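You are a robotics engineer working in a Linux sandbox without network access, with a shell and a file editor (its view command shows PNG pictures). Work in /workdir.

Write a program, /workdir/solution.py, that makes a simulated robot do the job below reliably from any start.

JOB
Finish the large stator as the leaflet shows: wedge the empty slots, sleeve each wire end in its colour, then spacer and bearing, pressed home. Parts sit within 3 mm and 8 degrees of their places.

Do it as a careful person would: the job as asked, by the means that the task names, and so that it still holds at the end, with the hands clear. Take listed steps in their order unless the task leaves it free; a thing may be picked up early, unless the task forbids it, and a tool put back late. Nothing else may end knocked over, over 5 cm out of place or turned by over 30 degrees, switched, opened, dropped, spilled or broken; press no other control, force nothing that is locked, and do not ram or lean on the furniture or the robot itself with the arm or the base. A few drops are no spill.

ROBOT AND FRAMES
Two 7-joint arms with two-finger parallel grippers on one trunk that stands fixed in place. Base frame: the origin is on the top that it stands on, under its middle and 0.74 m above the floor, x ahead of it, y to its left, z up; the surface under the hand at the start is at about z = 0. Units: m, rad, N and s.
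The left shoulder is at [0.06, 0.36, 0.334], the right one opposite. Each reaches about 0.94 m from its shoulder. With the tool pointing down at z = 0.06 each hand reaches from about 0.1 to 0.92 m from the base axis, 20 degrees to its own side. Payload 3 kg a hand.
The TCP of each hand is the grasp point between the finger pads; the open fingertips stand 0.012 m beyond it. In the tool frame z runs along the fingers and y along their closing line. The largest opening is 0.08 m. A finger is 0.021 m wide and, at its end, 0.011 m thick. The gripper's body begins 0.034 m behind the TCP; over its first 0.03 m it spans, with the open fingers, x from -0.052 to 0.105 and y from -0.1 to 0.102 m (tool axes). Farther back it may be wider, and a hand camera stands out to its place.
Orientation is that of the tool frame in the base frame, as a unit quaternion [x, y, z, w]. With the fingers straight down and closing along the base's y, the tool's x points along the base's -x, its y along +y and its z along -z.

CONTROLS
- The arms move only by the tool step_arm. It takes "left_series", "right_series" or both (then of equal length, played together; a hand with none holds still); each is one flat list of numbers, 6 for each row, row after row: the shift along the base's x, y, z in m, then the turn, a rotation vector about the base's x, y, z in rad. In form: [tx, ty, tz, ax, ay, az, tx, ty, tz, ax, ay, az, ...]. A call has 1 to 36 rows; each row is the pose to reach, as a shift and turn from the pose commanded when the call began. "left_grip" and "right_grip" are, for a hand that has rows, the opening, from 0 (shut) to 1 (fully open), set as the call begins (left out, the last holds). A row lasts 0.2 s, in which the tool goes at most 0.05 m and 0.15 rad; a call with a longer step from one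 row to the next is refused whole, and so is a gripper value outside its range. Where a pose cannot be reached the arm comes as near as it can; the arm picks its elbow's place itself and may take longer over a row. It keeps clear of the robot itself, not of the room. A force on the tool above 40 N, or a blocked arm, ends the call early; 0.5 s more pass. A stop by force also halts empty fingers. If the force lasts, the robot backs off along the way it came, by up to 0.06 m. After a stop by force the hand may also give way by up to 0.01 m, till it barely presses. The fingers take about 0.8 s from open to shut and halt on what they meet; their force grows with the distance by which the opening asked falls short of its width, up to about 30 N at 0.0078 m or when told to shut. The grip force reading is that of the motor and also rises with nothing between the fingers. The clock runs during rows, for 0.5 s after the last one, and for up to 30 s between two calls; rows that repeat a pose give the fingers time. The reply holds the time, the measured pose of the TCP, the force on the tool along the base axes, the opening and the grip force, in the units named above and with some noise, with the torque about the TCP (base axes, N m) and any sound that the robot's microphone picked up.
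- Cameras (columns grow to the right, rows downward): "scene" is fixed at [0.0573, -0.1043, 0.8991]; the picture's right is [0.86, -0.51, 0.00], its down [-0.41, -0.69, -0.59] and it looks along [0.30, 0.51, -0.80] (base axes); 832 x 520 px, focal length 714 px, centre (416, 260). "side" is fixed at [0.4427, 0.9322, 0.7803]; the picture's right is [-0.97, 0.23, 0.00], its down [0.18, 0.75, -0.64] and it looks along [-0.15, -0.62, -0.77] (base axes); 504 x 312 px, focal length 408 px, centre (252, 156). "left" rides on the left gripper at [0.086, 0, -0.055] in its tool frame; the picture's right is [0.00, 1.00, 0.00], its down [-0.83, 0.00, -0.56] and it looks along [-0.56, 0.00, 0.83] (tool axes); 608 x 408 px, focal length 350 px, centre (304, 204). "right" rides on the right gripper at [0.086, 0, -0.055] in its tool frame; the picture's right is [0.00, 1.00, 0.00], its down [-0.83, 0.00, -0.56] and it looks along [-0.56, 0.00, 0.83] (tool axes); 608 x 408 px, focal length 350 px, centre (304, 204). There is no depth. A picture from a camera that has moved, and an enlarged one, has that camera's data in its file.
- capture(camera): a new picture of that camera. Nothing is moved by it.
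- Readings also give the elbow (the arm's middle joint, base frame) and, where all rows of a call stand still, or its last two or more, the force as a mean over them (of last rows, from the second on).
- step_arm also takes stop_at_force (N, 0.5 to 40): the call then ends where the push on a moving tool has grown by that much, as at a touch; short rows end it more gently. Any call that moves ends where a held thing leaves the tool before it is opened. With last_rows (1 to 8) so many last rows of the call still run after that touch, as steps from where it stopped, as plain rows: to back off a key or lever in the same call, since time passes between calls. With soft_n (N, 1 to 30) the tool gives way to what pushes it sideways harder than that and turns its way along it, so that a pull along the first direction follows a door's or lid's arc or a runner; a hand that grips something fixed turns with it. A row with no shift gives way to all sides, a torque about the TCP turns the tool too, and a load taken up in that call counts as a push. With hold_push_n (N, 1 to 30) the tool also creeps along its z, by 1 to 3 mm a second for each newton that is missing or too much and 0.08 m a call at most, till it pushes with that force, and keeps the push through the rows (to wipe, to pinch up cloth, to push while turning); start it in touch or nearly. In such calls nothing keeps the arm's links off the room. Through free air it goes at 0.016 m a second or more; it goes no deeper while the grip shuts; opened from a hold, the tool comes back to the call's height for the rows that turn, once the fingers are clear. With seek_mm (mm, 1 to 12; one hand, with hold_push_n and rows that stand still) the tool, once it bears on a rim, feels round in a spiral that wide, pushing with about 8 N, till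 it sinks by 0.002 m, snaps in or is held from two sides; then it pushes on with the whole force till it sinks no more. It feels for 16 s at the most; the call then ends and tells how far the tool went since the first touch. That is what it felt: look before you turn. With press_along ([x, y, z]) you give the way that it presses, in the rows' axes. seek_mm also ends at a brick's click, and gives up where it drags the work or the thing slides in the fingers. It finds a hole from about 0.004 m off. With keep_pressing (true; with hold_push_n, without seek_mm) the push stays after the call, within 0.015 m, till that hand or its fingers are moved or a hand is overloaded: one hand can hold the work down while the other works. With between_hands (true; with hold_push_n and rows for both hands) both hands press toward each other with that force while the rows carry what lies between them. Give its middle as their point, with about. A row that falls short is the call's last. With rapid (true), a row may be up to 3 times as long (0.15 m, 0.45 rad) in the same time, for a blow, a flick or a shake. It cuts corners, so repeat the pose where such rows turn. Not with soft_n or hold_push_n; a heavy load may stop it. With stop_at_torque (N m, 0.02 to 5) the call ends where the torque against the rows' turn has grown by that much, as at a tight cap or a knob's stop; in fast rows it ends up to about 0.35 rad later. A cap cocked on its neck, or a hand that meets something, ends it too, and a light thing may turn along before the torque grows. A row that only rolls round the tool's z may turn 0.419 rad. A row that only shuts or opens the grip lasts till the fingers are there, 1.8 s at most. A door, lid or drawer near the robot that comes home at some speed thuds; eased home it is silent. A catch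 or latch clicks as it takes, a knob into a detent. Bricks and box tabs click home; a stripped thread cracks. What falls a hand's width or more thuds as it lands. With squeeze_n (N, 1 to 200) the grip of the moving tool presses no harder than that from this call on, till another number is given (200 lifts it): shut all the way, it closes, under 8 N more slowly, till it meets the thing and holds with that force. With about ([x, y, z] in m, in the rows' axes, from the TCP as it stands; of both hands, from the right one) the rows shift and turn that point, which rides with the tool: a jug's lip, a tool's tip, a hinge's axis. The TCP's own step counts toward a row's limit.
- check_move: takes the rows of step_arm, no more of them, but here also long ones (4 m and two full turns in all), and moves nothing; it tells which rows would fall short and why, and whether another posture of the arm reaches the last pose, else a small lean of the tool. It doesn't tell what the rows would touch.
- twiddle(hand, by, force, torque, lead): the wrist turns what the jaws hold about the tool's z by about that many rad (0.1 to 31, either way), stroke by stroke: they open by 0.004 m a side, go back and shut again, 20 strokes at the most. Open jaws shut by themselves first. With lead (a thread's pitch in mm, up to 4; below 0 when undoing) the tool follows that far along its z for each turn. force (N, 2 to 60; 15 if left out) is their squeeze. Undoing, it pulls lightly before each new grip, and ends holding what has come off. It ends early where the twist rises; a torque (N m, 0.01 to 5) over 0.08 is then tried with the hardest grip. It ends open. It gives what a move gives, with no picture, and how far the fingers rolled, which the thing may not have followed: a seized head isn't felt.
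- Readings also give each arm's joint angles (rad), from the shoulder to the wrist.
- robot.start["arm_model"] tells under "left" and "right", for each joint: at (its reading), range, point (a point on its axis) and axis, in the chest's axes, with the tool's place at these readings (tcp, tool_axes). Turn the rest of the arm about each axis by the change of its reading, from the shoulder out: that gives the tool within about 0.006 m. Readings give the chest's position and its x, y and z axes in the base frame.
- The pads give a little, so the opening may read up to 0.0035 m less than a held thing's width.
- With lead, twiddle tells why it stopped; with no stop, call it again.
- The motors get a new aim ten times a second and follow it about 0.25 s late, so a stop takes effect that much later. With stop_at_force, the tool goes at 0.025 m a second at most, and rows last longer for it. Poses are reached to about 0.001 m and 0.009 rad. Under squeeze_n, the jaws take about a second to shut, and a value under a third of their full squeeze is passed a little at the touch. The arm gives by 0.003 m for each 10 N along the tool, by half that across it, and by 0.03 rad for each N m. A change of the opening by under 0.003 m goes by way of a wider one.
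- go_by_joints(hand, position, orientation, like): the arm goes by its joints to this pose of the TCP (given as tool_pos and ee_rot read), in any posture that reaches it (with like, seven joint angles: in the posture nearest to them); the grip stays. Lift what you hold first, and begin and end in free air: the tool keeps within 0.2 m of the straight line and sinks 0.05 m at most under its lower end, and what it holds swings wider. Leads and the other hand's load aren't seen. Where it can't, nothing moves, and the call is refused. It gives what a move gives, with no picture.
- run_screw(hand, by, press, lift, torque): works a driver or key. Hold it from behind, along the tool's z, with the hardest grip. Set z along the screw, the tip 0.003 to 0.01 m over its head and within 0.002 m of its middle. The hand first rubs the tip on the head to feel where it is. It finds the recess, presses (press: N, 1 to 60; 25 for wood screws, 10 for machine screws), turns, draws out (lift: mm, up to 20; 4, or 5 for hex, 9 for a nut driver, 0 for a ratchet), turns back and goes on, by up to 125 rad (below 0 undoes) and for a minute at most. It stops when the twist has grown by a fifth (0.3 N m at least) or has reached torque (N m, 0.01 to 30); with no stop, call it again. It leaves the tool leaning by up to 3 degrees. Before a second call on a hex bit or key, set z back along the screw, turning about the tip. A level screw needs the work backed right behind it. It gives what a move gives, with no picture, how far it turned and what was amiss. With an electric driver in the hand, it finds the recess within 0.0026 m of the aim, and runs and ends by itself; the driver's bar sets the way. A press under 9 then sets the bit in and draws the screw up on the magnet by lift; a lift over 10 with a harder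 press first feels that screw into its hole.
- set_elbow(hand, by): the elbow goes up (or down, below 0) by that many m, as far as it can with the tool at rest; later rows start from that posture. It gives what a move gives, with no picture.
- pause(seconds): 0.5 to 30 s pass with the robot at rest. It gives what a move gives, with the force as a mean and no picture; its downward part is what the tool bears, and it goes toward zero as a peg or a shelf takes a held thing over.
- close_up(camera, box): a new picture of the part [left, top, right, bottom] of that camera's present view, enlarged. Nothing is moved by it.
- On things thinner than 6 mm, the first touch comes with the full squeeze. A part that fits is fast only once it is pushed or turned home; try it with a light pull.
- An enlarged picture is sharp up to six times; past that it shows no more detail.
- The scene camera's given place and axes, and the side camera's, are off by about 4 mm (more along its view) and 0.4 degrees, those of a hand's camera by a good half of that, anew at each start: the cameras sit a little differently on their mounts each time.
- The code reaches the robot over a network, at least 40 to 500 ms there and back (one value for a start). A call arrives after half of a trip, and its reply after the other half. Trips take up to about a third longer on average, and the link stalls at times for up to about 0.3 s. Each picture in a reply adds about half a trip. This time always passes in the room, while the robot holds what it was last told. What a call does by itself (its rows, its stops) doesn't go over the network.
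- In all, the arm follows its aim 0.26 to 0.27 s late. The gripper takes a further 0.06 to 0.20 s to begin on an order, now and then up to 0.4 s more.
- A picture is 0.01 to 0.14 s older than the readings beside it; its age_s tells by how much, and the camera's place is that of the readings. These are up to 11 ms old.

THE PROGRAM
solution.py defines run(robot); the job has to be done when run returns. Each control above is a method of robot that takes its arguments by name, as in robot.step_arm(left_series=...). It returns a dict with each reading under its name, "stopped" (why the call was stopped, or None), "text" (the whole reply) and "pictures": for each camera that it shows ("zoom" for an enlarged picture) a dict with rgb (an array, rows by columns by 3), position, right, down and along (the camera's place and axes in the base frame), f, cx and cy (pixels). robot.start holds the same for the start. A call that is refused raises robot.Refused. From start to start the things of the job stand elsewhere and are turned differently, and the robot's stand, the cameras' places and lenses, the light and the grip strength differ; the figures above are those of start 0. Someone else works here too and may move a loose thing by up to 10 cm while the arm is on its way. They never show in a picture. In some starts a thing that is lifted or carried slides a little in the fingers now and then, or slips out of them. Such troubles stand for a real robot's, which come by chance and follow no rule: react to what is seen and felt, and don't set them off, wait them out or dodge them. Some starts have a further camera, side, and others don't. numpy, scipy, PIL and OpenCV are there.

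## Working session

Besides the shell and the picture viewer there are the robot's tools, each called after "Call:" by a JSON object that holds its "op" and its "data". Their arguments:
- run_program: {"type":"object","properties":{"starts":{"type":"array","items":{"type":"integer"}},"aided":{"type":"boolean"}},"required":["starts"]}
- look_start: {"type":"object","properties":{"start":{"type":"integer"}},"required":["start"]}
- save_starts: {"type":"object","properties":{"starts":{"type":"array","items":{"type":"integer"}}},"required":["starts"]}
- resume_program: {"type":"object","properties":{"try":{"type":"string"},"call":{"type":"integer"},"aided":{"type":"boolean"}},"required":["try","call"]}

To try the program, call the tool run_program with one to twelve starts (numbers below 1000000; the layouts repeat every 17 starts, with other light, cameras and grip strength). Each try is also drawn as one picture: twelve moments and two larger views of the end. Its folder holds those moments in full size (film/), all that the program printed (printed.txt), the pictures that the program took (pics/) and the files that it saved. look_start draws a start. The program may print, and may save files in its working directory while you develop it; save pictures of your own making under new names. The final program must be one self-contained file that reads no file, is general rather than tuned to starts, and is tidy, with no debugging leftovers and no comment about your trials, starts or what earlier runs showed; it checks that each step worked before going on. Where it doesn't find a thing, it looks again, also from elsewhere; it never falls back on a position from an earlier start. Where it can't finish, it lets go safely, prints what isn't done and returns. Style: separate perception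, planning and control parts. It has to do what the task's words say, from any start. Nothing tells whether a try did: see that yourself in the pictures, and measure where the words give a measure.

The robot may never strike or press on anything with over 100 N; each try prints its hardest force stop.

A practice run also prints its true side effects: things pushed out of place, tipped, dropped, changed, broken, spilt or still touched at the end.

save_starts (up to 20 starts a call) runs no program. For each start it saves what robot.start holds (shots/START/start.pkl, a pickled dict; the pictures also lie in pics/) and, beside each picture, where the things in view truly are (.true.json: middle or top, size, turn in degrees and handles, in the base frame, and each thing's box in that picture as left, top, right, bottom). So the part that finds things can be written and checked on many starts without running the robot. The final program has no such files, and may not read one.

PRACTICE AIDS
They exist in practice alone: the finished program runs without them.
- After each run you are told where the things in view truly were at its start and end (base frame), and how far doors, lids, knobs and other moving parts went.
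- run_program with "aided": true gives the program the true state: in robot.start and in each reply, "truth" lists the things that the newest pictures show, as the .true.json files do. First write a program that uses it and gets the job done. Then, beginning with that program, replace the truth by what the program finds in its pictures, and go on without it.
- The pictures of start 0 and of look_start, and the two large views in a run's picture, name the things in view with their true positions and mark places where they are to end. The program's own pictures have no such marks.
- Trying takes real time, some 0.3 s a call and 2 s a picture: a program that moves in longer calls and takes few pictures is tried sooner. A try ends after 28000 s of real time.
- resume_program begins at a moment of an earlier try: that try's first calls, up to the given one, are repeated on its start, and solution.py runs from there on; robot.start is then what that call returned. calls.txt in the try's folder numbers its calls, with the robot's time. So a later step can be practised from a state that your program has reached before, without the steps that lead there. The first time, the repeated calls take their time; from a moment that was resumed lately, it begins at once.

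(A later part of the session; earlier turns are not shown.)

```bash
cd /workdir && cat src/20_find.py src/25_measure.py
```

```text
# ==========================================================================
# Perception: the things of the job
# ==========================================================================

FIXED = 1e-6           # the prior of a number that is not to be fitted
GOOD_STATOR = 0.35     # the least edge score of the stator
WORK_RADIUS = 0.45     # the parts are sought this far round the stator


def ring_distance(u, v, inner, outer):
    return np.abs(np.hypot(u, v) - (inner + outer) / 2) - (outer - inner) / 2


def match_shape(picture, colour, heights, distance, size, step, yaws=(0.0,), count=4, scene=None):
    """The best places (score, pose) where a colour fills a level shape at these heights, and not its surroundings.

    distance(u, v) is the signed distance from the shape's outline; size bounds the shape.
    With a scene, the heights are those over its ground, and only the green table round the stator counts.
    """
    xs = np.arange(0.0, 0.75, step)
    ys = np.arange(-0.45, 0.90, step) if scene is None else scene.stator[1, 3] + span(WORK_RADIUS, step)
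    points = grid(xs, ys, [0.0]).reshape(len(xs), len(ys), 3)
    if scene is not None:
        points[..., 2] = scene.ground(points)
    seen = np.min([picture.is_colour(colour, points + [0, 0, height]) for height in heights], 0)
    x, y = np.meshgrid(span(size + 8 * step, step), span(size + 8 * step, step), indexing='ij')
    scores, best_yaw = np.full(seen.shape, -np.inf), np.zeros(seen.shape)
    for yaw in yaws:
        away = distance(x * np.cos(yaw) + y * np.sin(yaw), y * np.cos(yaw) - x * np.sin(yaw)) / step
        inside, around = away < 0, (away > 1.5) & (away < 7)
        score = cv2.filter2D(seen, -1, inside / inside.sum() - around / around.sum(), borderType=cv2.BORDER_CONSTANT)
        best_yaw[score > scores] = yaw
        scores = np.maximum(scores, score)
    if scene is not None:
        away = np.linalg.norm(points[..., :2] - scene.stator[:2, 3], axis=-1)
        table = np.maximum(picture.is_colour('table', points), points[..., 2] > 0)
        scores -= 0.5 * away
        scores[(away > WORK_RADIUS) | (cv2.blur(table, x.shape) < 0.25)] = -np.inf
        if scene.leaflet is not None:
            u, v, _ = np.moveaxis(carried(np.linalg.inv(scene.leaflet), points), -1, 0)
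            scores[(u > 0) & (np.abs(v) < LEAFLET_WIDTH / 2)] = -np.inf
    matches = []
    for _ in range(count):
        i, j = np.unravel_index(scores.argmax(), scores.shape)
        matches.append((scores[i, j], pose(points[i, j]) @ turn(z=best_yaw[i, j])))
        scores[np.hypot(*np.meshgrid(xs - xs[i], ys - ys[j], indexing='ij')) < size] = -np.inf
    return matches


def find_stator(picture):
    """The large stator: a copper ring whose rim, wedges and collars lie as in the model."""
    matches = match_shape(picture, 'copper', [WINDING_TOP], lambda u, v: ring_distance(u, v, 24 * MM, 49 * MM),
                          50 * MM, 2 * MM)
    views = {picture: stator_edges()[::2]}
    score, frame = best(search_level(views, frame, 6 * MM, MM, span(45 * DEG, 3 * DEG)) for _, frame in matches)
    log('stator score',round(score,2)) #DBG
    return frame if score > GOOD_STATOR else None


def find_leaflet(picture, stator):
    """The middle of the foot of the leaflet behind the stator, with x pointing into it."""
    def table_round_foot(u, v):
        inward = np.minimum(u, LEAFLET_WIDTH / 2 - np.abs(v))
        return np.where((u > 16 * MM) | (inward < -16 * MM), np.nan, inward)

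    matches = match_shape(picture, 'table', [0.0], table_round_foot, LEAFLET_WIDTH / 2 + 20 * MM, 3 * MM,
                          span(40 * DEG, 1.5 * DEG), 3)
    0 and log('leaflet',[(round(s,2),f[:2,3].round(3)) for s,f in matches]) #DBG
    matches = [frame for score, frame in matches
               if score > 0.6 and carried(np.linalg.inv(frame), stator[:3, 3])[0] < -STATOR_RADIUS]
    return min(matches, key=lambda frame: gap(frame, stator), default=None)


def colour_share(picture, part):
    """The share of the part's body, or of its top if it is a ring or a standing wedge, that shows its colour."""
    shape = part.shape
    if shape in RINGS:
        points = arc((0, 0, 0), (shape.width + shape.bore) / 4)[:, :3]
    else:
        depths = np.linspace(0, 2, 3) * MM if shape is WEDGE and part.upright else np.linspace(6, 24, 7) * MM
        points = grid([0.0], span(0.15 * shape.width, 0.15 * shape.width), -depths)
    return picture.is_colour(part.colour, carried(part.pose, points)).mean()


def find_racks(picture, stator):
    """The wooden racks round the stator, and the wedges and sleeves that stand in them."""
    matches = match_shape(picture, 'wood', [RACK_TOP - MM],
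                          lambda u, v: box_distance(u, v, RACK_LENGTH / 2, RACK_WIDTH / 2),
                          RACK_LENGTH / 2 + 4 * MM, 2 * MM, np.arange(0, 180, 3) * DEG)
    0 and log('racks',[(round(s,2),f[:2,3].round(3)) for s,f in matches]) #DBG
    outline = np.vstack([line((-RACK_LENGTH / 2, s * RACK_WIDTH / 2, 0), (RACK_LENGTH / 2, s * RACK_WIDTH / 2, 0), 30)
                         for s in (-1, 1)]
                        + [line((s * RACK_LENGTH / 2, -RACK_WIDTH / 2, 0), (s * RACK_LENGTH / 2, RACK_WIDTH / 2, 0), 12)
                           for s in (-1, 1)]) + [0, 0, RACK_TOP - MM, 0, 0, 0]
    racks, parts = [], []
    for score, rack in matches:
        if score < 0.55 or not 0.09 < gap(rack, stator) < WORK_RADIUS:
            continue
        _, rack = refine({picture: outline}, rack, [3 * MM, 3 * MM, FIXED, FIXED, FIXED, 3 * DEG],
                         (4 * MM, 3 * MM, 2 * MM))
        racks.append(rack)
        for station in RACK_STATIONS:
            guesses = [Part(shape, colour, rack @ shift(station + dx, dy, shape.stored))
                       for shape, colour in [(WEDGE, 'white')] + [(SLEEVE, colour) for colour in SLEEVE_COLOURS]
                       for dx, dy in grid(span(2 * MM, MM), span(2 * MM, 2 * MM))]
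            shares = [colour_share(picture, guess) - 10 * gap(guess.pose, rack @ shift(station)) for guess in guesses]
            0 and log('  station',{c:round(max(s for s,g in zip(shares,guesses) if g.colour==c),2) for c in ('white',)+SLEEVE_COLOURS}) #DBG
            part = guesses[np.argmax(shares)]
            views = views_of([picture], part.shape, part.pose, part.plain)
            if max(shares) > 0.6 and search_level(views, part.pose, 2 * MM, 0.5 * MM)[0] > 0.42:
                parts.append(part)
    return racks, parts


def guess_upright(picture, scene, shape, colour):
    """Guesses at where a part stands on end."""
    def outline(u, v):
        if shape in RINGS:
            return ring_distance(u, v, shape.bore / 2 + 0.5 * MM, shape.width / 2 - 0.5 * MM)
        return box_distance(u, v, shape.thickness / 2, shape.width / 2)

    heights = shape.length * np.array([1.0] if shape in RINGS else [0.15, 0.85])
    yaws = np.arange(0, 180, 30) * DEG if shape is WEDGE else (0.0,)
    matches = match_shape(picture, colour, heights, outline, max(shape.width / 2, 10 * MM), MM, yaws, 16, scene)
    return [Part(shape, colour, frame @ shift(z=shape.length)) for score, frame in matches
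            if score > 0.2 and gap(frame, scene.stator) > (STATOR_RADIUS if shape is WEDGE else 12 * MM)]


def guess_lying(picture, scene, shape, colour):
    """Guesses at where a part lies on its side, or a wedge on its edge."""
    guesses = []
    for roll, height, width in sides_of(shape):
        matches = match_shape(picture, colour, [height if shape is WEDGE else height / 2],
                              lambda u, v: box_distance(u, v, shape.length / 2, width / 2),
                              max(shape.length, width) / 2 + 2 * MM, MM, np.arange(0, 180, 10) * DEG, 12, scene)
        lying = shift(shape.length / 2, 0, height / 2) @ turn(y=np.pi / 2) @ roll
        guesses += [Part(shape, colour, frame @ lying) for score, frame in matches
                    if score > 0.2 and gap(frame, scene.stator) > 8 * MM]
    return guesses


def find_ring(picture, scene, shape, colour):
    """The spacer or the bearing, if it lies flat on the bare table."""
    views = {picture: np.vstack([arc((0, 0, 0), shape.width / 2, 36), arc((0, 0, 0), shape.bore / 2, 24)])}
    candidates = [(0.62, None)]
    for part in guess_upright(picture, scene, shape, colour):
        score, part.pose = search_level(views, part.pose, 4 * MM, 0.5 * MM)
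        if not scene.ground(carried(part.pose, views[picture][:, :3])).any():
            candidates.append((score * colour_share(picture, part), part))
    return best(candidates)[1]


def find_bare_spots(picture, stator):
    """Places near the stator where a hand's breadth of the table is bare."""
    spots = grid(span(0.25, 0.05), span(0.25, 0.05), [0.0]) + stator[:3, 3] * [1, 1, 0]
    patch = grid(span(40 * MM, 4 * MM), span(40 * MM, 4 * MM), [0.0])
    return [pose(spot) for spot in spots[picture.is_colour('table', spots[:, None] + patch).mean(1) > 0.97]]


def read_overview(picture, scene):
    """Put the leaflet, racks, waiting parts and bare spots that a picture from above shows into the scene."""
    leaflet = find_leaflet(picture, scene.stator)
    scene.leaflet = scene.leaflet if leaflet is None else leaflet
    scene.racks, scene.parts = find_racks(picture, scene.stator)
    rings = [find_ring(picture, scene, SPACER, 'brass'), find_ring(picture, scene, BEARING, 'steel')]
    scene.parts += [ring for ring in rings if ring]
    scene.spots = find_bare_spots(picture, scene.stator)


def calibrate(pictures, stator):
    """The stator's pose and the camera's mount, from pictures of the stator from several sides."""
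    edges = stator_edges()
    stator = shift(z=-stator[2, 3]) @ stator
    sigma = np.array([10 * MM, 10 * MM, FIXED, FIXED, FIXED, 5 * DEG] + [3 * MM] * 3 + [0.3 * DEG] * 3)

    def model(numbers, picture):
        picture.camera = picture.given @ nudge(numbers[6:])
        return placed(stator @ nudge(numbers), edges)

    rough = [search_level({picture: edges[::2]}, stator, 9 * MM, 0.75 * MM, span(3 * DEG, 1.5 * DEG))[1]
             for picture in pictures]
    seen = [picture.project(carried(frame, edges[::10, :3])) for picture, frame in zip(pictures, rough)]

    def gaps(numbers):
        points = [model(numbers, picture)[::10, :3] for picture in pictures]
        return np.concatenate([(picture.project(at) - pixels).ravel() / picture.scale(at).mean() / (3 * MM)
                               for picture, at, pixels in zip(pictures, points, seen)] + [numbers / sigma])

    numbers = least_squares(gaps, np.zeros(12), x_scale=sigma, loss='soft_l1').x
    numbers = fit_edges(pictures, model, sigma, np.array([2, 1.5, 1, 0.7, 0.5, 0.4]) * MM, numbers)
    score = min(edge_score(picture, model(numbers, picture)) for picture in pictures)
    log('calibrate',(numbers*1e3).round(2),[round(float(edge_score(p, model(numbers, p))),2) for p in pictures]) #DBG
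    if score < GOOD_STATOR:
        raise Setback('the stator is not where it was seen')
    return stator @ nudge(numbers), nudge(numbers[6:])


def measure_stator(picture, stator):
    """The stator's pose from close by."""
    edges = stator_edges()
    edges = edges[picture.shows(placed(stator, edges)[:, :3], 8)]
    if len(edges) < 40:
        raise Setback('the stator is out of view')
    _, frame = search_level({picture: edges[::2]}, stator, 6 * MM, 0.75 * MM, span(4 * DEG, 2 * DEG))
    score, frame = refine({picture: edges}, frame, [MM, MM, 0.5 * MM, FIXED, FIXED, DEG])
    log('  stator',round(score,2),((frame-stator)[:3,3]*1e3).round(2),round(frame[2,3]*1e3,2),(rotation_between(stator,frame)/DEG).round(2)[2]) #DBG
    show('stator',picture,placed(frame,edges)) #DBG
    if score < GOOD_STATOR:
        raise Setback('the stator is not where it was seen')
    return frame


def along_sight(picture, point, aside, reach, step):
    """Shifts of a point: level ones, and up and down the picture's line of sight."""
    sight = point - picture.camera[:3, 3]
    offsets = grid(span(aside, step), span(aside, step), span(reach, step))
    return offsets + offsets[:, 2:] * [sight[0] / sight[2], sight[1] / sight[2], 0]


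def measure_part(pictures, part):
    """The pose of a part that is about to be gripped.  With a second picture its height is measured too."""
    shape, frame, depth, first = part.shape, part.pose, part.plain, len(pictures) == 1
    views = views_of(pictures, shape, frame, depth)
    if first:
        _, frame = search_level(views, frame, 7 * MM, 0.35 * MM, span(6 * DEG, 3 * DEG) if shape is WEDGE or not part.upright else (0.0,))
    else:
        _, frame = search_shifts(views, frame, along_sight(pictures[0], frame[:3, 3], 0.5 * MM, 4 * MM, 0.5 * MM), 0.3 * MM)
    if part.upright:
        turns = [FIXED] * 3 if shape in RINGS else [DEG, DEG, 2 * DEG if shape is WEDGE else FIXED]
    else:
        turns = np.where(np.abs(frame[2, :3]) > 0.7, 2 * DEG, FIXED)
    score, frame = refine(views_of(pictures, shape, frame, depth), frame, [MM, MM, 0.05 * MM if first else MM, *turns])
    share = colour_share(pictures[0], Part(shape, part.colour, frame))
    log('  part',part.colour,round(score,2),round(share,2),((frame-part.pose)[:3,3]*1e3).round(2),(rotation_between(part.pose,frame)/DEG).round(2)) #DBG
    show('part',pictures[-1],placed(frame,views_of(pictures,shape,frame,depth)[pictures[-1]])) #DBG
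    if score * (1 + share) / 2 < 0.35:
        raise Setback('the part is not where it was seen')
    return frame


def measure_loose(pictures, guess):
    """The (score, part) that fits best near a guess, which rests on the ground.

    It may be turned, or lie end for end.  With several pictures, it may also lean, or lie nearer or
    farther along the first picture's line of sight.
    """
    shape, deep = guess.shape, len(pictures) > 1
    steps = np.array([30 if guess.upright and shape is not WEDGE else 5, 12 * deep]) * DEG      # of yaw and lean

    def searched(frame, aside, rise, size):
        """The best pose within three steps of yaw and lean, all steps being of this size."""
        middle = frame @ shift(z=-shape.length / 2)
        offsets = along_sight(pictures[0], middle[:3, 3], aside, rise, size * MM)
        trials = [yawed(middle, yaw) @ turn(y=lean) @ shift(z=shape.length / 2)
                  for yaw, lean in np.unique(grid(span(3, 1), span(3, 1)) * size * steps, axis=0)]
        return best(search_shifts(views_of(pictures, shape, trial, guess.plain), trial, offsets, size * 0.6 * MM)
                    for trial in trials)[1]

    def fitted(flip):
        frame, give = guess.middle @ turn(y=flip) @ shift(z=shape.length / 2), 1 if deep else FIXED
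        frame = searched(searched(frame, 3 * MM, 18 * MM, 1), MM, 3 * MM, 0.5) if deep else searched(frame, 7 * MM, 0, 1)
        turns = np.where(np.abs(frame[2, :3]) > 0.7, 4 * DEG, 6 * DEG * give) * [1, 1, 1 if shape is WEDGE else FIXED]
        return refine(views_of(pictures, shape, frame, guess.plain), frame, [2 * MM, 2 * MM, 2 * MM * give, *turns],
                      np.array([1.5, 1.2, 0.8, 0.6, 0.4]) * MM)

    fits = [fitted(flip) for flip in (0, np.pi)[:1 + (shape is WEDGE and not guess.upright)]]
    score, frame = best(fits)
    part = Part(shape, guess.colour, frame)
    share = np.mean([colour_share(picture, part) for picture in pictures])
    aloft = not part.upright and part.middle[2, 3] > guess.middle[2, 3] + 2.5 * MM
    part.leaning = aloft or frame[:3, 2] @ part.levelled[:3, 2] < np.cos(8 * DEG)
    if deep: log('  loose',len(pictures),guess.colour,[round(s,2) for s,_ in fits],round(share,2),part.middle[:3,3].round(4),'axis',part.pose[:3,2].round(2),'y',part.pose[:3,1].round(2),part.leaning) #DBG
    if deep: [show('loose',p,placed(part.pose,e)) for p,e in list(views_of(pictures,shape,part.pose).items())[1:]] #DBG
    return score * share, part if part.leaning else replace(part, pose=part.levelled)


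def measure_held(picture, tool, shape, held, opening, touched):
    """How a part that sat like this in the tool sits there now.

    Between the fingers it can slide along its length and, at a touch, swing about the line between the pads.
    """
    pivot = shift(*carried(held, np.array([0, 0, -min(5 * MM, shape.length / 2)])))

    def moved(slide, swing, aside=0.0, lean=0.0):
        return pivot @ shift(y=aside) @ turn(lean, swing) @ np.linalg.inv(pivot) @ held @ shift(z=slide)

    def edges_at(trial):
        edges = views_of([picture], shape, tool @ trial)[picture]
        _, y, z = carried(trial, edges[:, :3]).T
        return edges[(z > 18 * MM) | (np.abs(y) < opening / 2 - 0.4 * MM)]      # the pads hide the rest

    def fitted(slide, swing):
        edges = edges_at(moved(slide, swing))
        step = fit_edges([picture], lambda numbers, _: placed(tool @ moved(*numbers + [slide, swing, 0, 0]), edges),
                         [0.3 * MM, 2 * DEG, 0.4 * MM, 0.5 * DEG], np.array([1.0, 0.8, 0.6, 0.4]) * MM)
        found = moved(*step + [slide, swing, 0, 0])
        return edge_score(picture, placed(tool @ found, edges)), found

    slides, trials = np.arange(-6, 1, 0.4) * MM, []
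    for swing in span((30 if touched else 2) * DEG, DEG):
        frame = tool @ moved(0, swing)
        scores = picture.edge_scores(placed(frame, edges_at(moved(0, swing))), slides[:, None] * frame[:3, 2], 0.2 * MM)
        trials.append((scores.max(), (slides[scores.argmax()], swing)))
    unchanged, changed = fitted(0.0, 0.0), fitted(*best(trials)[1])
    score, found = best([unchanged, (min(changed[0] - 0.12, changed[0] / 1.3), changed[1])])
    log('  held',shape.name,touched,*[(round(s,2),((f-held)[:3,3]*1e3).round(2),(rotation_between(held,f)/DEG).round(1)) for s,f in(unchanged,changed)]) #DBG
    show('held',picture,placed(tool@found,edges_at(found))) #DBG
    if score < 0.2:
        raise Setback('the part is not seen in the fingers')
    return found


def find_seats(pictures, stator):
    """The seats in the order of the job, with each wire's colour read from its collar."""
    def share(colour, angle):
        points = carried(stator @ turn(z=angle), arc((SLEEVE.radius, 0, COLLAR_TOP), 4 * MM)[:, :3])
        return sum(picture.is_colour(colour, points).mean() for picture in pictures)

    shares = {colour: [share(colour, angle) for angle in WIRE_ANGLES] for colour in SLEEVE_COLOURS}
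    log('collars',{c:np.round(s,1).tolist() for c,s in shares.items()}) #DBG
    colours = max(permutations(SLEEVE_COLOURS), key=lambda order: sum(shares[c][k] for k, c in enumerate(order)))
    return ([Seat(WEDGE, 'white', angle) for angle in SLOT_ANGLES[::3]]
            + [Seat(SLEEVE, colour, angle) for colour, angle in zip(colours, WIRE_ANGLES)]
            + [Seat(SPACER, 'brass', 0.0), Seat(BEARING, 'steel', 0.0)])


def seat_state(pictures, stator, seat):
    """What the pictures show of a seat.  Whether a ring is home cannot be seen."""
    shape, candidates = seat.shape, []
    play = grid(span(0.6 * MM, 0.3 * MM), span(0.6 * MM, 0.3 * MM), [0.0])
    for top in np.arange(shape.home, shape.entry + shape.length - MM, 0.5 * MM):
        frame = seat.pose(stator, top)
        views = views_of(pictures, shape, frame, min(top - shape.entry, WEDGE.length))
        share = np.mean([colour_share(picture, Part(shape, seat.colour, frame)) for picture in pictures])
        score = share * search_shifts(views, frame, play, 0.15 * MM)[0]
        candidates.append((score, 'home' if top < shape.home + 1.2 * MM else 'on'))
    score, state = best((score * (1 if state == 'home' else 0.8), state) for score, state in candidates)
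    log('  seat',seat,round(score,2),state) #DBG
    if score < (0.45 if shape is WEDGE else 0.2):
        return 'empty'
    return 'on' if shape in RINGS else state
```

```bash
cd /workdir && cat src/50_job.py
```

```text
# ==========================================================================
# The job
# ==========================================================================

CLEAR_HEIGHT = 0.42
SURVEY_PLACES = ((0.385, 0.25, 0.55), (0.385, 0.48, 0.45), (0.385, 0.05, 0.45), (0.28, 0.28, 0.45))      # of the camera
TOUCH, PUSH, PRESS = 3.5, 7.0, 15.0
PROBES = np.array([(0, 0), (0, 0), (1, 0), (-1, 0), (0, 1), (0, -1), (2, 0), (-2, 0), (1, 0), (-1, 0)]) * 1.2 * MM
COSTLY = 13.0      # a part is rather moved to a bare spot first than taken to its seat by a plan that costs more
MOST_TRIES, MOST_SETBACKS = 8, 20


class Job:
    def __init__(self, robot):
        self.robot, self.scene = robot, Scene()
        self.planner = Planner(robot.start, self.scene)
        self.arms = {hand: Arm(robot, hand, self.planner) for hand in HANDS}
        self.arm = self.arms['right']
        self.seat = self.transfer = self.stroke = None      # those under way
        self.held = None      # the pose, in the tool frame, of the part in the fingers
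        self.tries, self.set_down = Counter(), []

    # Getting about

    def use(self, hand):
        """Let this hand work, with the other one out of its way."""
        if hand != self.arm.hand:
            self.arm.travel(PARKED[self.arm.hand])
            self.arms[hand].reply = self.arm.reply
            self.arm = self.arms[hand]
        if self.arm.mount is None and self.scene.seats:
            self.study_stator()

    def approach(self, stroke):
        """Go to the top of a stroke, and make sure that the arm can go down it."""
        self.stroke = stroke
        self.arm.travel(stroke.posture, stroke.high)
        if not self.arm.reaches(stroke.low):
            raise Setback('the place is out of reach')

    def withdraw(self):
        """Go back up the stroke that is under way."""
        stroke, self.stroke = self.stroke, None
        if stroke is not None:
            self.arm.rise(stroke.high[2, 3])

    def visit(self, views):
        """Go to one view after another with open fingers, leaving out those that the arm doesn't get to."""
        for view in views:
            try:
                self.arm.travel(view.posture, view.high)
            except Setback:
                continue
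            self.arm.grip(FULL_OPENING)
            yield view

    # Looking

    def overviews(self):
        """Pictures of the table from above, from one place after another."""
        self.use('left')
        for place in SURVEY_PLACES:
            tool = pose(place, [[0, 1, 0], [1, 0, 0], [0, 0, -1]]) @ np.linalg.inv(self.arm.camera)
            for _ in self.visit(self.planner.strokes('left', [tool], FULL_OPENING, shortest=0)):
                yield self.arm.overview()

    def pictures_of(self, points, distances):
        """Close pictures of these points from several sides."""
        views = plan_views(self.planner, self.arm.hand, self.arm.camera, points.mean(0), distances)
        return [self.arm.look(points) for _ in self.visit(views)]

    def stator_outline(self):
        return carried(self.scene.stator, arc((0, 0, RIM_TOP), STATOR_RADIUS + 12 * MM)[:, :3])

    def survey(self):
        """Find the stator, the things round it, and how far the job has come."""
        scene = self.scene
        for picture in self.overviews():
            show('survey',picture,np.zeros((0,6))) #DBG
            stator = find_stator(picture)
            if stator is not None:
                scene.stator = stator
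                read_overview(picture, scene)
                self.study_stator()
                picture.camera = picture.given @ self.arm.mount
                record('survey',self.arm.last,picture=picture,scene=scene) #DBG
                read_overview(picture, scene)
                log('survey',[(p.colour,p.pose[:2,3].round(3)) for p in scene.parts],len(scene.spots),'spots') #DBG
                return
        raise Setback('the stator is not found')

    def study_stator(self, final=False):
        """Look at the stator from all sides: that gives its pose, the camera's mount, and the state of the seats.

        A fallen part may hide a seat, so those that are done are doubted only at the final look.
        """
        scene = self.scene
        pictures = self.pictures_of(self.stator_outline(), (0.33, 0.21, 0.21, 0.21))
        if len(pictures) < 2:
            raise Setback('the arm gets to no place from where to see the stator')
        record('calib',self.arm.last,pictures=pictures,scene=scene,hand=self.arm.hand) #DBG
        scene.stator, self.arm.mount = calibrate(pictures, scene.stator)
        for p in pictures: show('calib',p,placed(self.scene.stator,stator_edges())) #DBG
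        if not scene.seats:
            scene.seats = order_seats(self.planner, find_seats(pictures, scene.stator))
        for seat in scene.seats:
            if seat.state != 'home' or (final and seat.shape not in RINGS):
                seat.state = seat_state(pictures, scene.stator, seat)

    def sight_stator(self):
        """Measure the stator anew from where the hand is.  Returns the picture."""
        picture = self.arm.look(self.stator_outline())
        self.scene.stator = measure_stator(picture, self.scene.stator)
        return picture

    def sight_held(self, touched):
        """Measure anew how the part sits in the fingers."""
        arm, shape = self.arm, self.transfer.part.shape
        picture = arm.look(box_round(arm.pose @ self.held, shape, 10 * MM))
        record('held',arm.last,picture=picture,tool=arm.pose,part=self.transfer.part,held=self.held,opening=arm.width,touched=touched) #DBG
        self.held = measure_held(picture, arm.pose, shape, self.held, arm.width, touched)
        log('    pose-aim',((arm.pose-arm.aim)[:3,3]*1e3).round(2),'stator',(self.scene.stator[:3,3]*1e3).round(1)) #DBG
        true_held(arm.last,arm.pose@self.held,self.transfer.part) #DBG

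    def search(self, seat):
        """Find a part for the seat, wherever it stands or lies."""
        scene, shape = self.scene, seat.shape
        for picture in self.overviews():
            show('search',picture,np.zeros((0,6))); record('search',self.arm.last,picture=picture,scene=scene,seat=seat) #DBG
            racks, parts = find_racks(picture, scene.stator)
            scene.racks += [rack for rack in racks if all(gap(rack, known) > RACK_WIDTH / 2 for known in scene.racks)]
            parts = [part for part in parts if part.colour == seat.colour]
            if parts:
                return parts
            guesses = [part for part in self.set_down if part.colour == seat.colour]
            guesses += guess_lying(picture, scene, shape, seat.colour) + guess_upright(picture, scene, shape, seat.colour)
            fits = sorted((measure_loose([picture], guess) for guess in guesses),
                          key=lambda fit: 0.2 * (gap(fit[1].middle, scene.stator) < STATOR_RADIUS) - fit[0])      # it has look-alikes
            log('  guesses',[(round(s,2),'UL'[not g.upright],g.middle[:2,3].round(3)) for s,g in fits[:4]]) #DBG
            for guess in [guess for score, guess in fits[:2] if score > 0.35]:
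                pictures = self.pictures_of(box_round(guess.pose, shape, 20 * MM), (0.23, 0.23))
                record('loose',self.arm.last,pictures=[picture]+pictures,guess=guess,scene=scene) #DBG
                score, part = measure_loose([picture] + pictures, guess)
                if score > 0.45 and part.middle[2, 3] > scene.ground(part.middle[:3, 3]) - 5 * MM:
                    truth(self.robot,scene) #DBG
                    return [part]
        truth(self.robot,scene) #DBG
        self.tries[seat] += 2
        raise Setback('no part for it is found')

    # Handling

    def take(self, transfer):
        """Pick the part up."""
        self.use(transfer.pick.hand)
        arm, part, grip, stroke = self.arm, transfer.part, transfer.grip, transfer.pick
        arm.grip(grip.opening)
        self.approach(stroke)
        goal = shift(z=-grip.hover) @ stroke.low
        planned = part.pose = goal @ grip.held
        arm.glide(shift(z=SHORT_STROKE) @ stroke.low)
        pictures = [arm.look(box_round(part.pose, part.shape, 10 * MM))]
        part.pose = measure_part(pictures, part)
        goal = pose(part.pose[:3, 3]) @ turn(z=rotation_between(planned, part.pose)[2]) @ pose(-planned[:3, 3]) @ goal
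        arm.glide(shift(z=(12 if grip.hover else 22) * MM) @ goal)
        stopped = ( #DBG
        arm.move(shift(z=-2 * grip.hover) @ goal, 0.7 * MM if grip.hover else 3 * MM, rest=2, force=TOUCH if grip.hover else 5.0)
        ) #DBG
        log('  pick err',((arm.pose-goal)[:3,3]*1e3).round(2),bool(stopped),arm.reading('contact_force')) #DBG
        if arm.pose[2, 3] > goal[2, 3] + 3 * MM + grip.hover:
            raise Setback('the fingers met something')
        pictures.append(arm.look(box_round(part.pose, part.shape, 6 * MM)))
        part.pose = measure_part(pictures, part)
        arm.grip(0)
        log('  width',arm.width,arm.reading('contact_force')) #DBG
        if not max(grip.width - 3.5 * MM, 0.8 * MM) < arm.width < grip.opening - 6 * MM:
            arm.grip(grip.opening)
            raise Setback('the grip missed')
        seen = np.linalg.inv(arm.pose) @ part.middle
        seen[1, 3] = 0      # the pads centre the part and square it
        self.held = squared(seen, np.array([0, 1, 0])) @ shift(z=part.shape.length / 2)
        log('  held0',((self.held-grip.held)[:3,3]*1e3).round(2),(rotation_between(grip.held,self.held)/DEG).round(1)) #DBG
        self.scene.parts.remove(part)
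        self.transfer, arm.load, arm.gripped = transfer, box_round(self.held, part.shape, 4 * MM), arm.width
        self.withdraw()
        maybe_drop(self,part) #DBG

    def put_down(self, stroke):
        """Lower the held part till it touches, and let it go.  A wedge can be fitted only once it lies flat."""
        arm, part, grip = self.arm, self.transfer.part, self.transfer.grip
        self.approach(stroke)
        arm.glide(shift(z=15 * MM) @ stroke.low)
        arm.move(shift(z=-10 * MM) @ stroke.low, MM, force=TOUCH)
        log('  put err',((arm.pose-stroke.low)[:3,3]*1e3).round(2)) #DBG
        frame = arm.pose @ self.held
        self.scene.parts.append(self.scene.laid_down(part, frame))
        self.set_down.append(self.scene.laid_down(part, frame))
        arm.let_go(grip.opening)
        if replace(part, pose=frame).on_edge:
            arm.rise(arm.aim[2, 3] + 5 * MM)
            arm.glide(shift(*14 * MM * frame[:2, 0]) @ arm.aim)
        self.withdraw()

    def tool_at(self, seat, top, probe=(0, 0)):
        """The tool's pose, on the stroke under way, that has the held part's top at this height over its seat."""
        heading = symmetries(seat.shape)[self.stroke.index]
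        return seat.pose(self.scene.stator, top) @ heading @ shift(*probe) @ np.linalg.inv(self.held)

    def feel_in(self, seat, probe):
        """Lower the held part into its seat, this far off the aim.  Returns whether the seat has caught it."""
        arm, shape = self.arm, seat.shape
        over = shape.entry + shape.length

        def lower(top, step, force):
            return arm.move(self.tool_at(seat, top, probe), step, rest=1, force=force)

        def foot():
            entry = seat.pose(self.scene.stator, shape.entry)
            return carried(np.linalg.inv(entry) @ arm.pose @ self.held, np.array([0, 0, -shape.length]))

        stopped = lower(over + 3 * MM, 3 * MM, TOUCH) or lower(over - 4 * MM, 0.7 * MM, TOUCH)
        log('  entry',probe*1e3,(foot()*1e3).round(2),bool(stopped),arm.reading('contact_force')) #DBG
        if stopped and (shape in RINGS or foot()[2] > -1.5 * MM):
            return foot()[2] < -shape.caught
        if shape is SLEEVE:      # it might swing aside and pass the wire
            lower(over - 10 * MM, 1.5 * MM, PUSH)
            self.sight_held(touched=True)
            log('  aside',(foot()*1e3).round(2)) #DBG
            if np.linalg.norm(foot()[:2]) > 3 * MM or foot()[2] > -shape.caught:
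                return False
        lower(shape.release, 1.5 * MM if shape is SLEEVE else 0.7 * MM, PUSH)
        log('  down',(foot()*1e3).round(2),bool(arm.reply['stopped']),arm.reading('contact_force')) #DBG
        return foot()[2] < -shape.caught

    def insert(self, seat):
        """Bring the held part into its seat, and let it go there."""
        arm, grip, over = self.arm, self.transfer.grip, seat.shape.entry + seat.shape.length
        self.approach(self.transfer.place)
        touched = False
        for probe in PROBES:
            tool = self.tool_at(seat, over + 15 * MM)
            too_low = RIM_TOP + 70 * MM - (tool @ arm.camera)[2, 3]      # for the camera to see the stator
            arm.glide(shift(z=max(min(too_low, self.stroke.high[2, 3] - tool[2, 3]), 0)) @ tool)
            self.sight_stator()
            self.sight_held(touched)
            if np.linalg.norm(rotation_between(grip.held, self.held)) > 7 * DEG:      # the hand must come another way
                self.withdraw()
                grip, touched = replace(grip, held=self.held), False
                places = plan_places(self.planner, arm.hand, seat, grip)
                if not places:
                    raise Setback('the part has swung too far in the fingers')
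                self.approach(places[0])
            elif self.feel_in(seat, probe):
                arm.let_go(grip.width + LETTING_GO)
                return self.withdraw()
            else:
                touched = True
                arm.rise(self.tool_at(seat, over + 8 * MM)[2, 3])
        raise Setback('the part does not go in')

    def press(self, seat):
        """Press the part home with the fingertips, and feel where it then stands."""
        stroke, shape = plan_press(self.planner, seat, self.arm.hand), seat.shape
        if stroke is None:
            raise Setback('neither hand can press there')
        planned = np.linalg.inv(self.scene.stator) @ shift(z=-HOVER) @ stroke.low
        self.use(stroke.hand)
        arm = self.arm
        arm.grip(shape.straddle)
        self.approach(stroke)
        above = shift(z=shape.entry + shape.length - shape.home + 3 * MM)
        arm.glide(above @ self.scene.stator @ planned)
        self.sight_stator()
        home = self.scene.stator @ planned
        arm.glide(above @ home)
        stopped = (arm.move(shift(z=4 * MM) @ home, 1.2 * MM, force=PRESS)
                   or arm.move(shift(z=-9 * MM) @ home, 0.6 * MM, force=PRESS))
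        proud = arm.pose[2, 3] - home[2, 3]
        log('press',seat,round(proud*1e3,2),bool(stopped),'snap' in arm.reply['text'],'tilt',round(np.arcsin(home[2,0])/DEG)) #DBG
        if not stopped or abs(proud) > 2.5 * MM:
            raise Setback(f'pressed, the fingertips stand {proud / MM:.1f} mm above its home')
        seat.state = 'home'
        self.withdraw()

    # The order of things

    def advance(self, seat):
        """Do the next step for this seat: press its part home, fit it, or first move it to a better place."""
        scene = self.scene
        if seat.state == 'on':
            return self.press(seat)
        if seat.shape in RINGS and self.tries[seat] > 2:      # look at it closely this time
            scene.parts = [part for part in scene.parts if part.colour != seat.colour]
        if not any(part.colour == seat.colour for part in scene.parts):
            scene.parts += self.search(seat)
        parts = [part for part in scene.parts if part.colour == seat.colour]
        transfer = plan_transfer(self.planner, parts, seat, self.arm.hand)
        if transfer is None or transfer.cost > COSTLY:
            relocation = plan_relocation(self.planner, parts[0], seat, self.arm.hand)
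            if relocation is not None:
                log_plan('RELOCATE',seat,relocation,self) #DBG
                self.take(relocation)
                return self.put_down(relocation.place)
        if transfer is None:
            self.tries[seat] += 2
            raise Setback('neither hand can bring the part there')
        log_plan('',seat,transfer,self) #DBG
        self.take(transfer)
        self.insert(seat)
        self.arm.grip(self.arm.width + APPROACH)
        seat.state = 'on' if seat.shape in RINGS else seat_state([self.sight_stator()], scene.stator, seat)
        if seat.state == 'empty':
            raise Setback('the part is not seen in its seat')

    def back_off(self):
        """Get the hand clear, and lay down what it holds: on a bare spot, or else where it came from."""
        self.withdraw()
        if self.arm.load is not None:
            transfer = self.transfer
            puts = plan_put_downs(self.planner, transfer.part, transfer.grip, transfer.pick)
            self.put_down(puts[0] if puts else transfer.pick)

    def next_seat(self):
        """The first seat that is not done and still has tries left.  The bearing waits for the spacer."""
        for seat in self.scene.seats:
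            if seat.state != 'home' and self.tries[seat] < MOST_TRIES:
                return seat
            if seat.state != 'home' and seat.shape is SPACER:
                break
        return None

    def work(self):
        """Take stock, then fill the seats in their order, till a look at the stator shows nothing more to do."""
        self.seat = None
        self.back_off()
        self.survey()
        while (seat := self.next_seat()) is not None:
            self.seat = seat
            self.tries[seat] += 1
            self.advance(seat)
            if self.next_seat() is None:
                self.seat = None
                self.study_stator(final=True)

    def do(self):
        for arm in self.arms.values():
            arm.rise(CLEAR_HEIGHT)
        for _ in range(MOST_SETBACKS):
            try:
                self.work()
                break
            except (Setback, self.robot.Refused) as setback:
                print(f'{self.seat or "Taking stock"}: {setback}')
                log('SETBACK',self.seat,setback,'t',self.arm.reply['time'],'tcp',self.arm.pose[:3,3],'w',self.arm.width) #DBG
                show('setback',self.arm.picture(self.robot.capture(camera=self.arm.hand)['pictures'][self.arm.hand]),np.zeros((0,6))) #DBG
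                if self.stroke is not None and not isinstance(setback, Slip):
                    self.planner.failed.append(self.stroke)
        try:
            self.back_off()
            self.arm.travel(PARKED[self.arm.hand])
        except (Setback, self.robot.Refused) as setback:
            print(f'Clearing the hands: {setback}')

    def undone(self):
        return [str(seat) for seat in self.scene.seats if seat.state != 'home'] if self.scene.seats else ['everything']


def run(robot):
    job = Job(robot)
    job.do()
    print('Not done: ' + ', '.join(job.undone()) if job.undone() else 'The stator is finished.')
    log('END',job.undone(),'t',job.arm.reply['time']) #DBG
```

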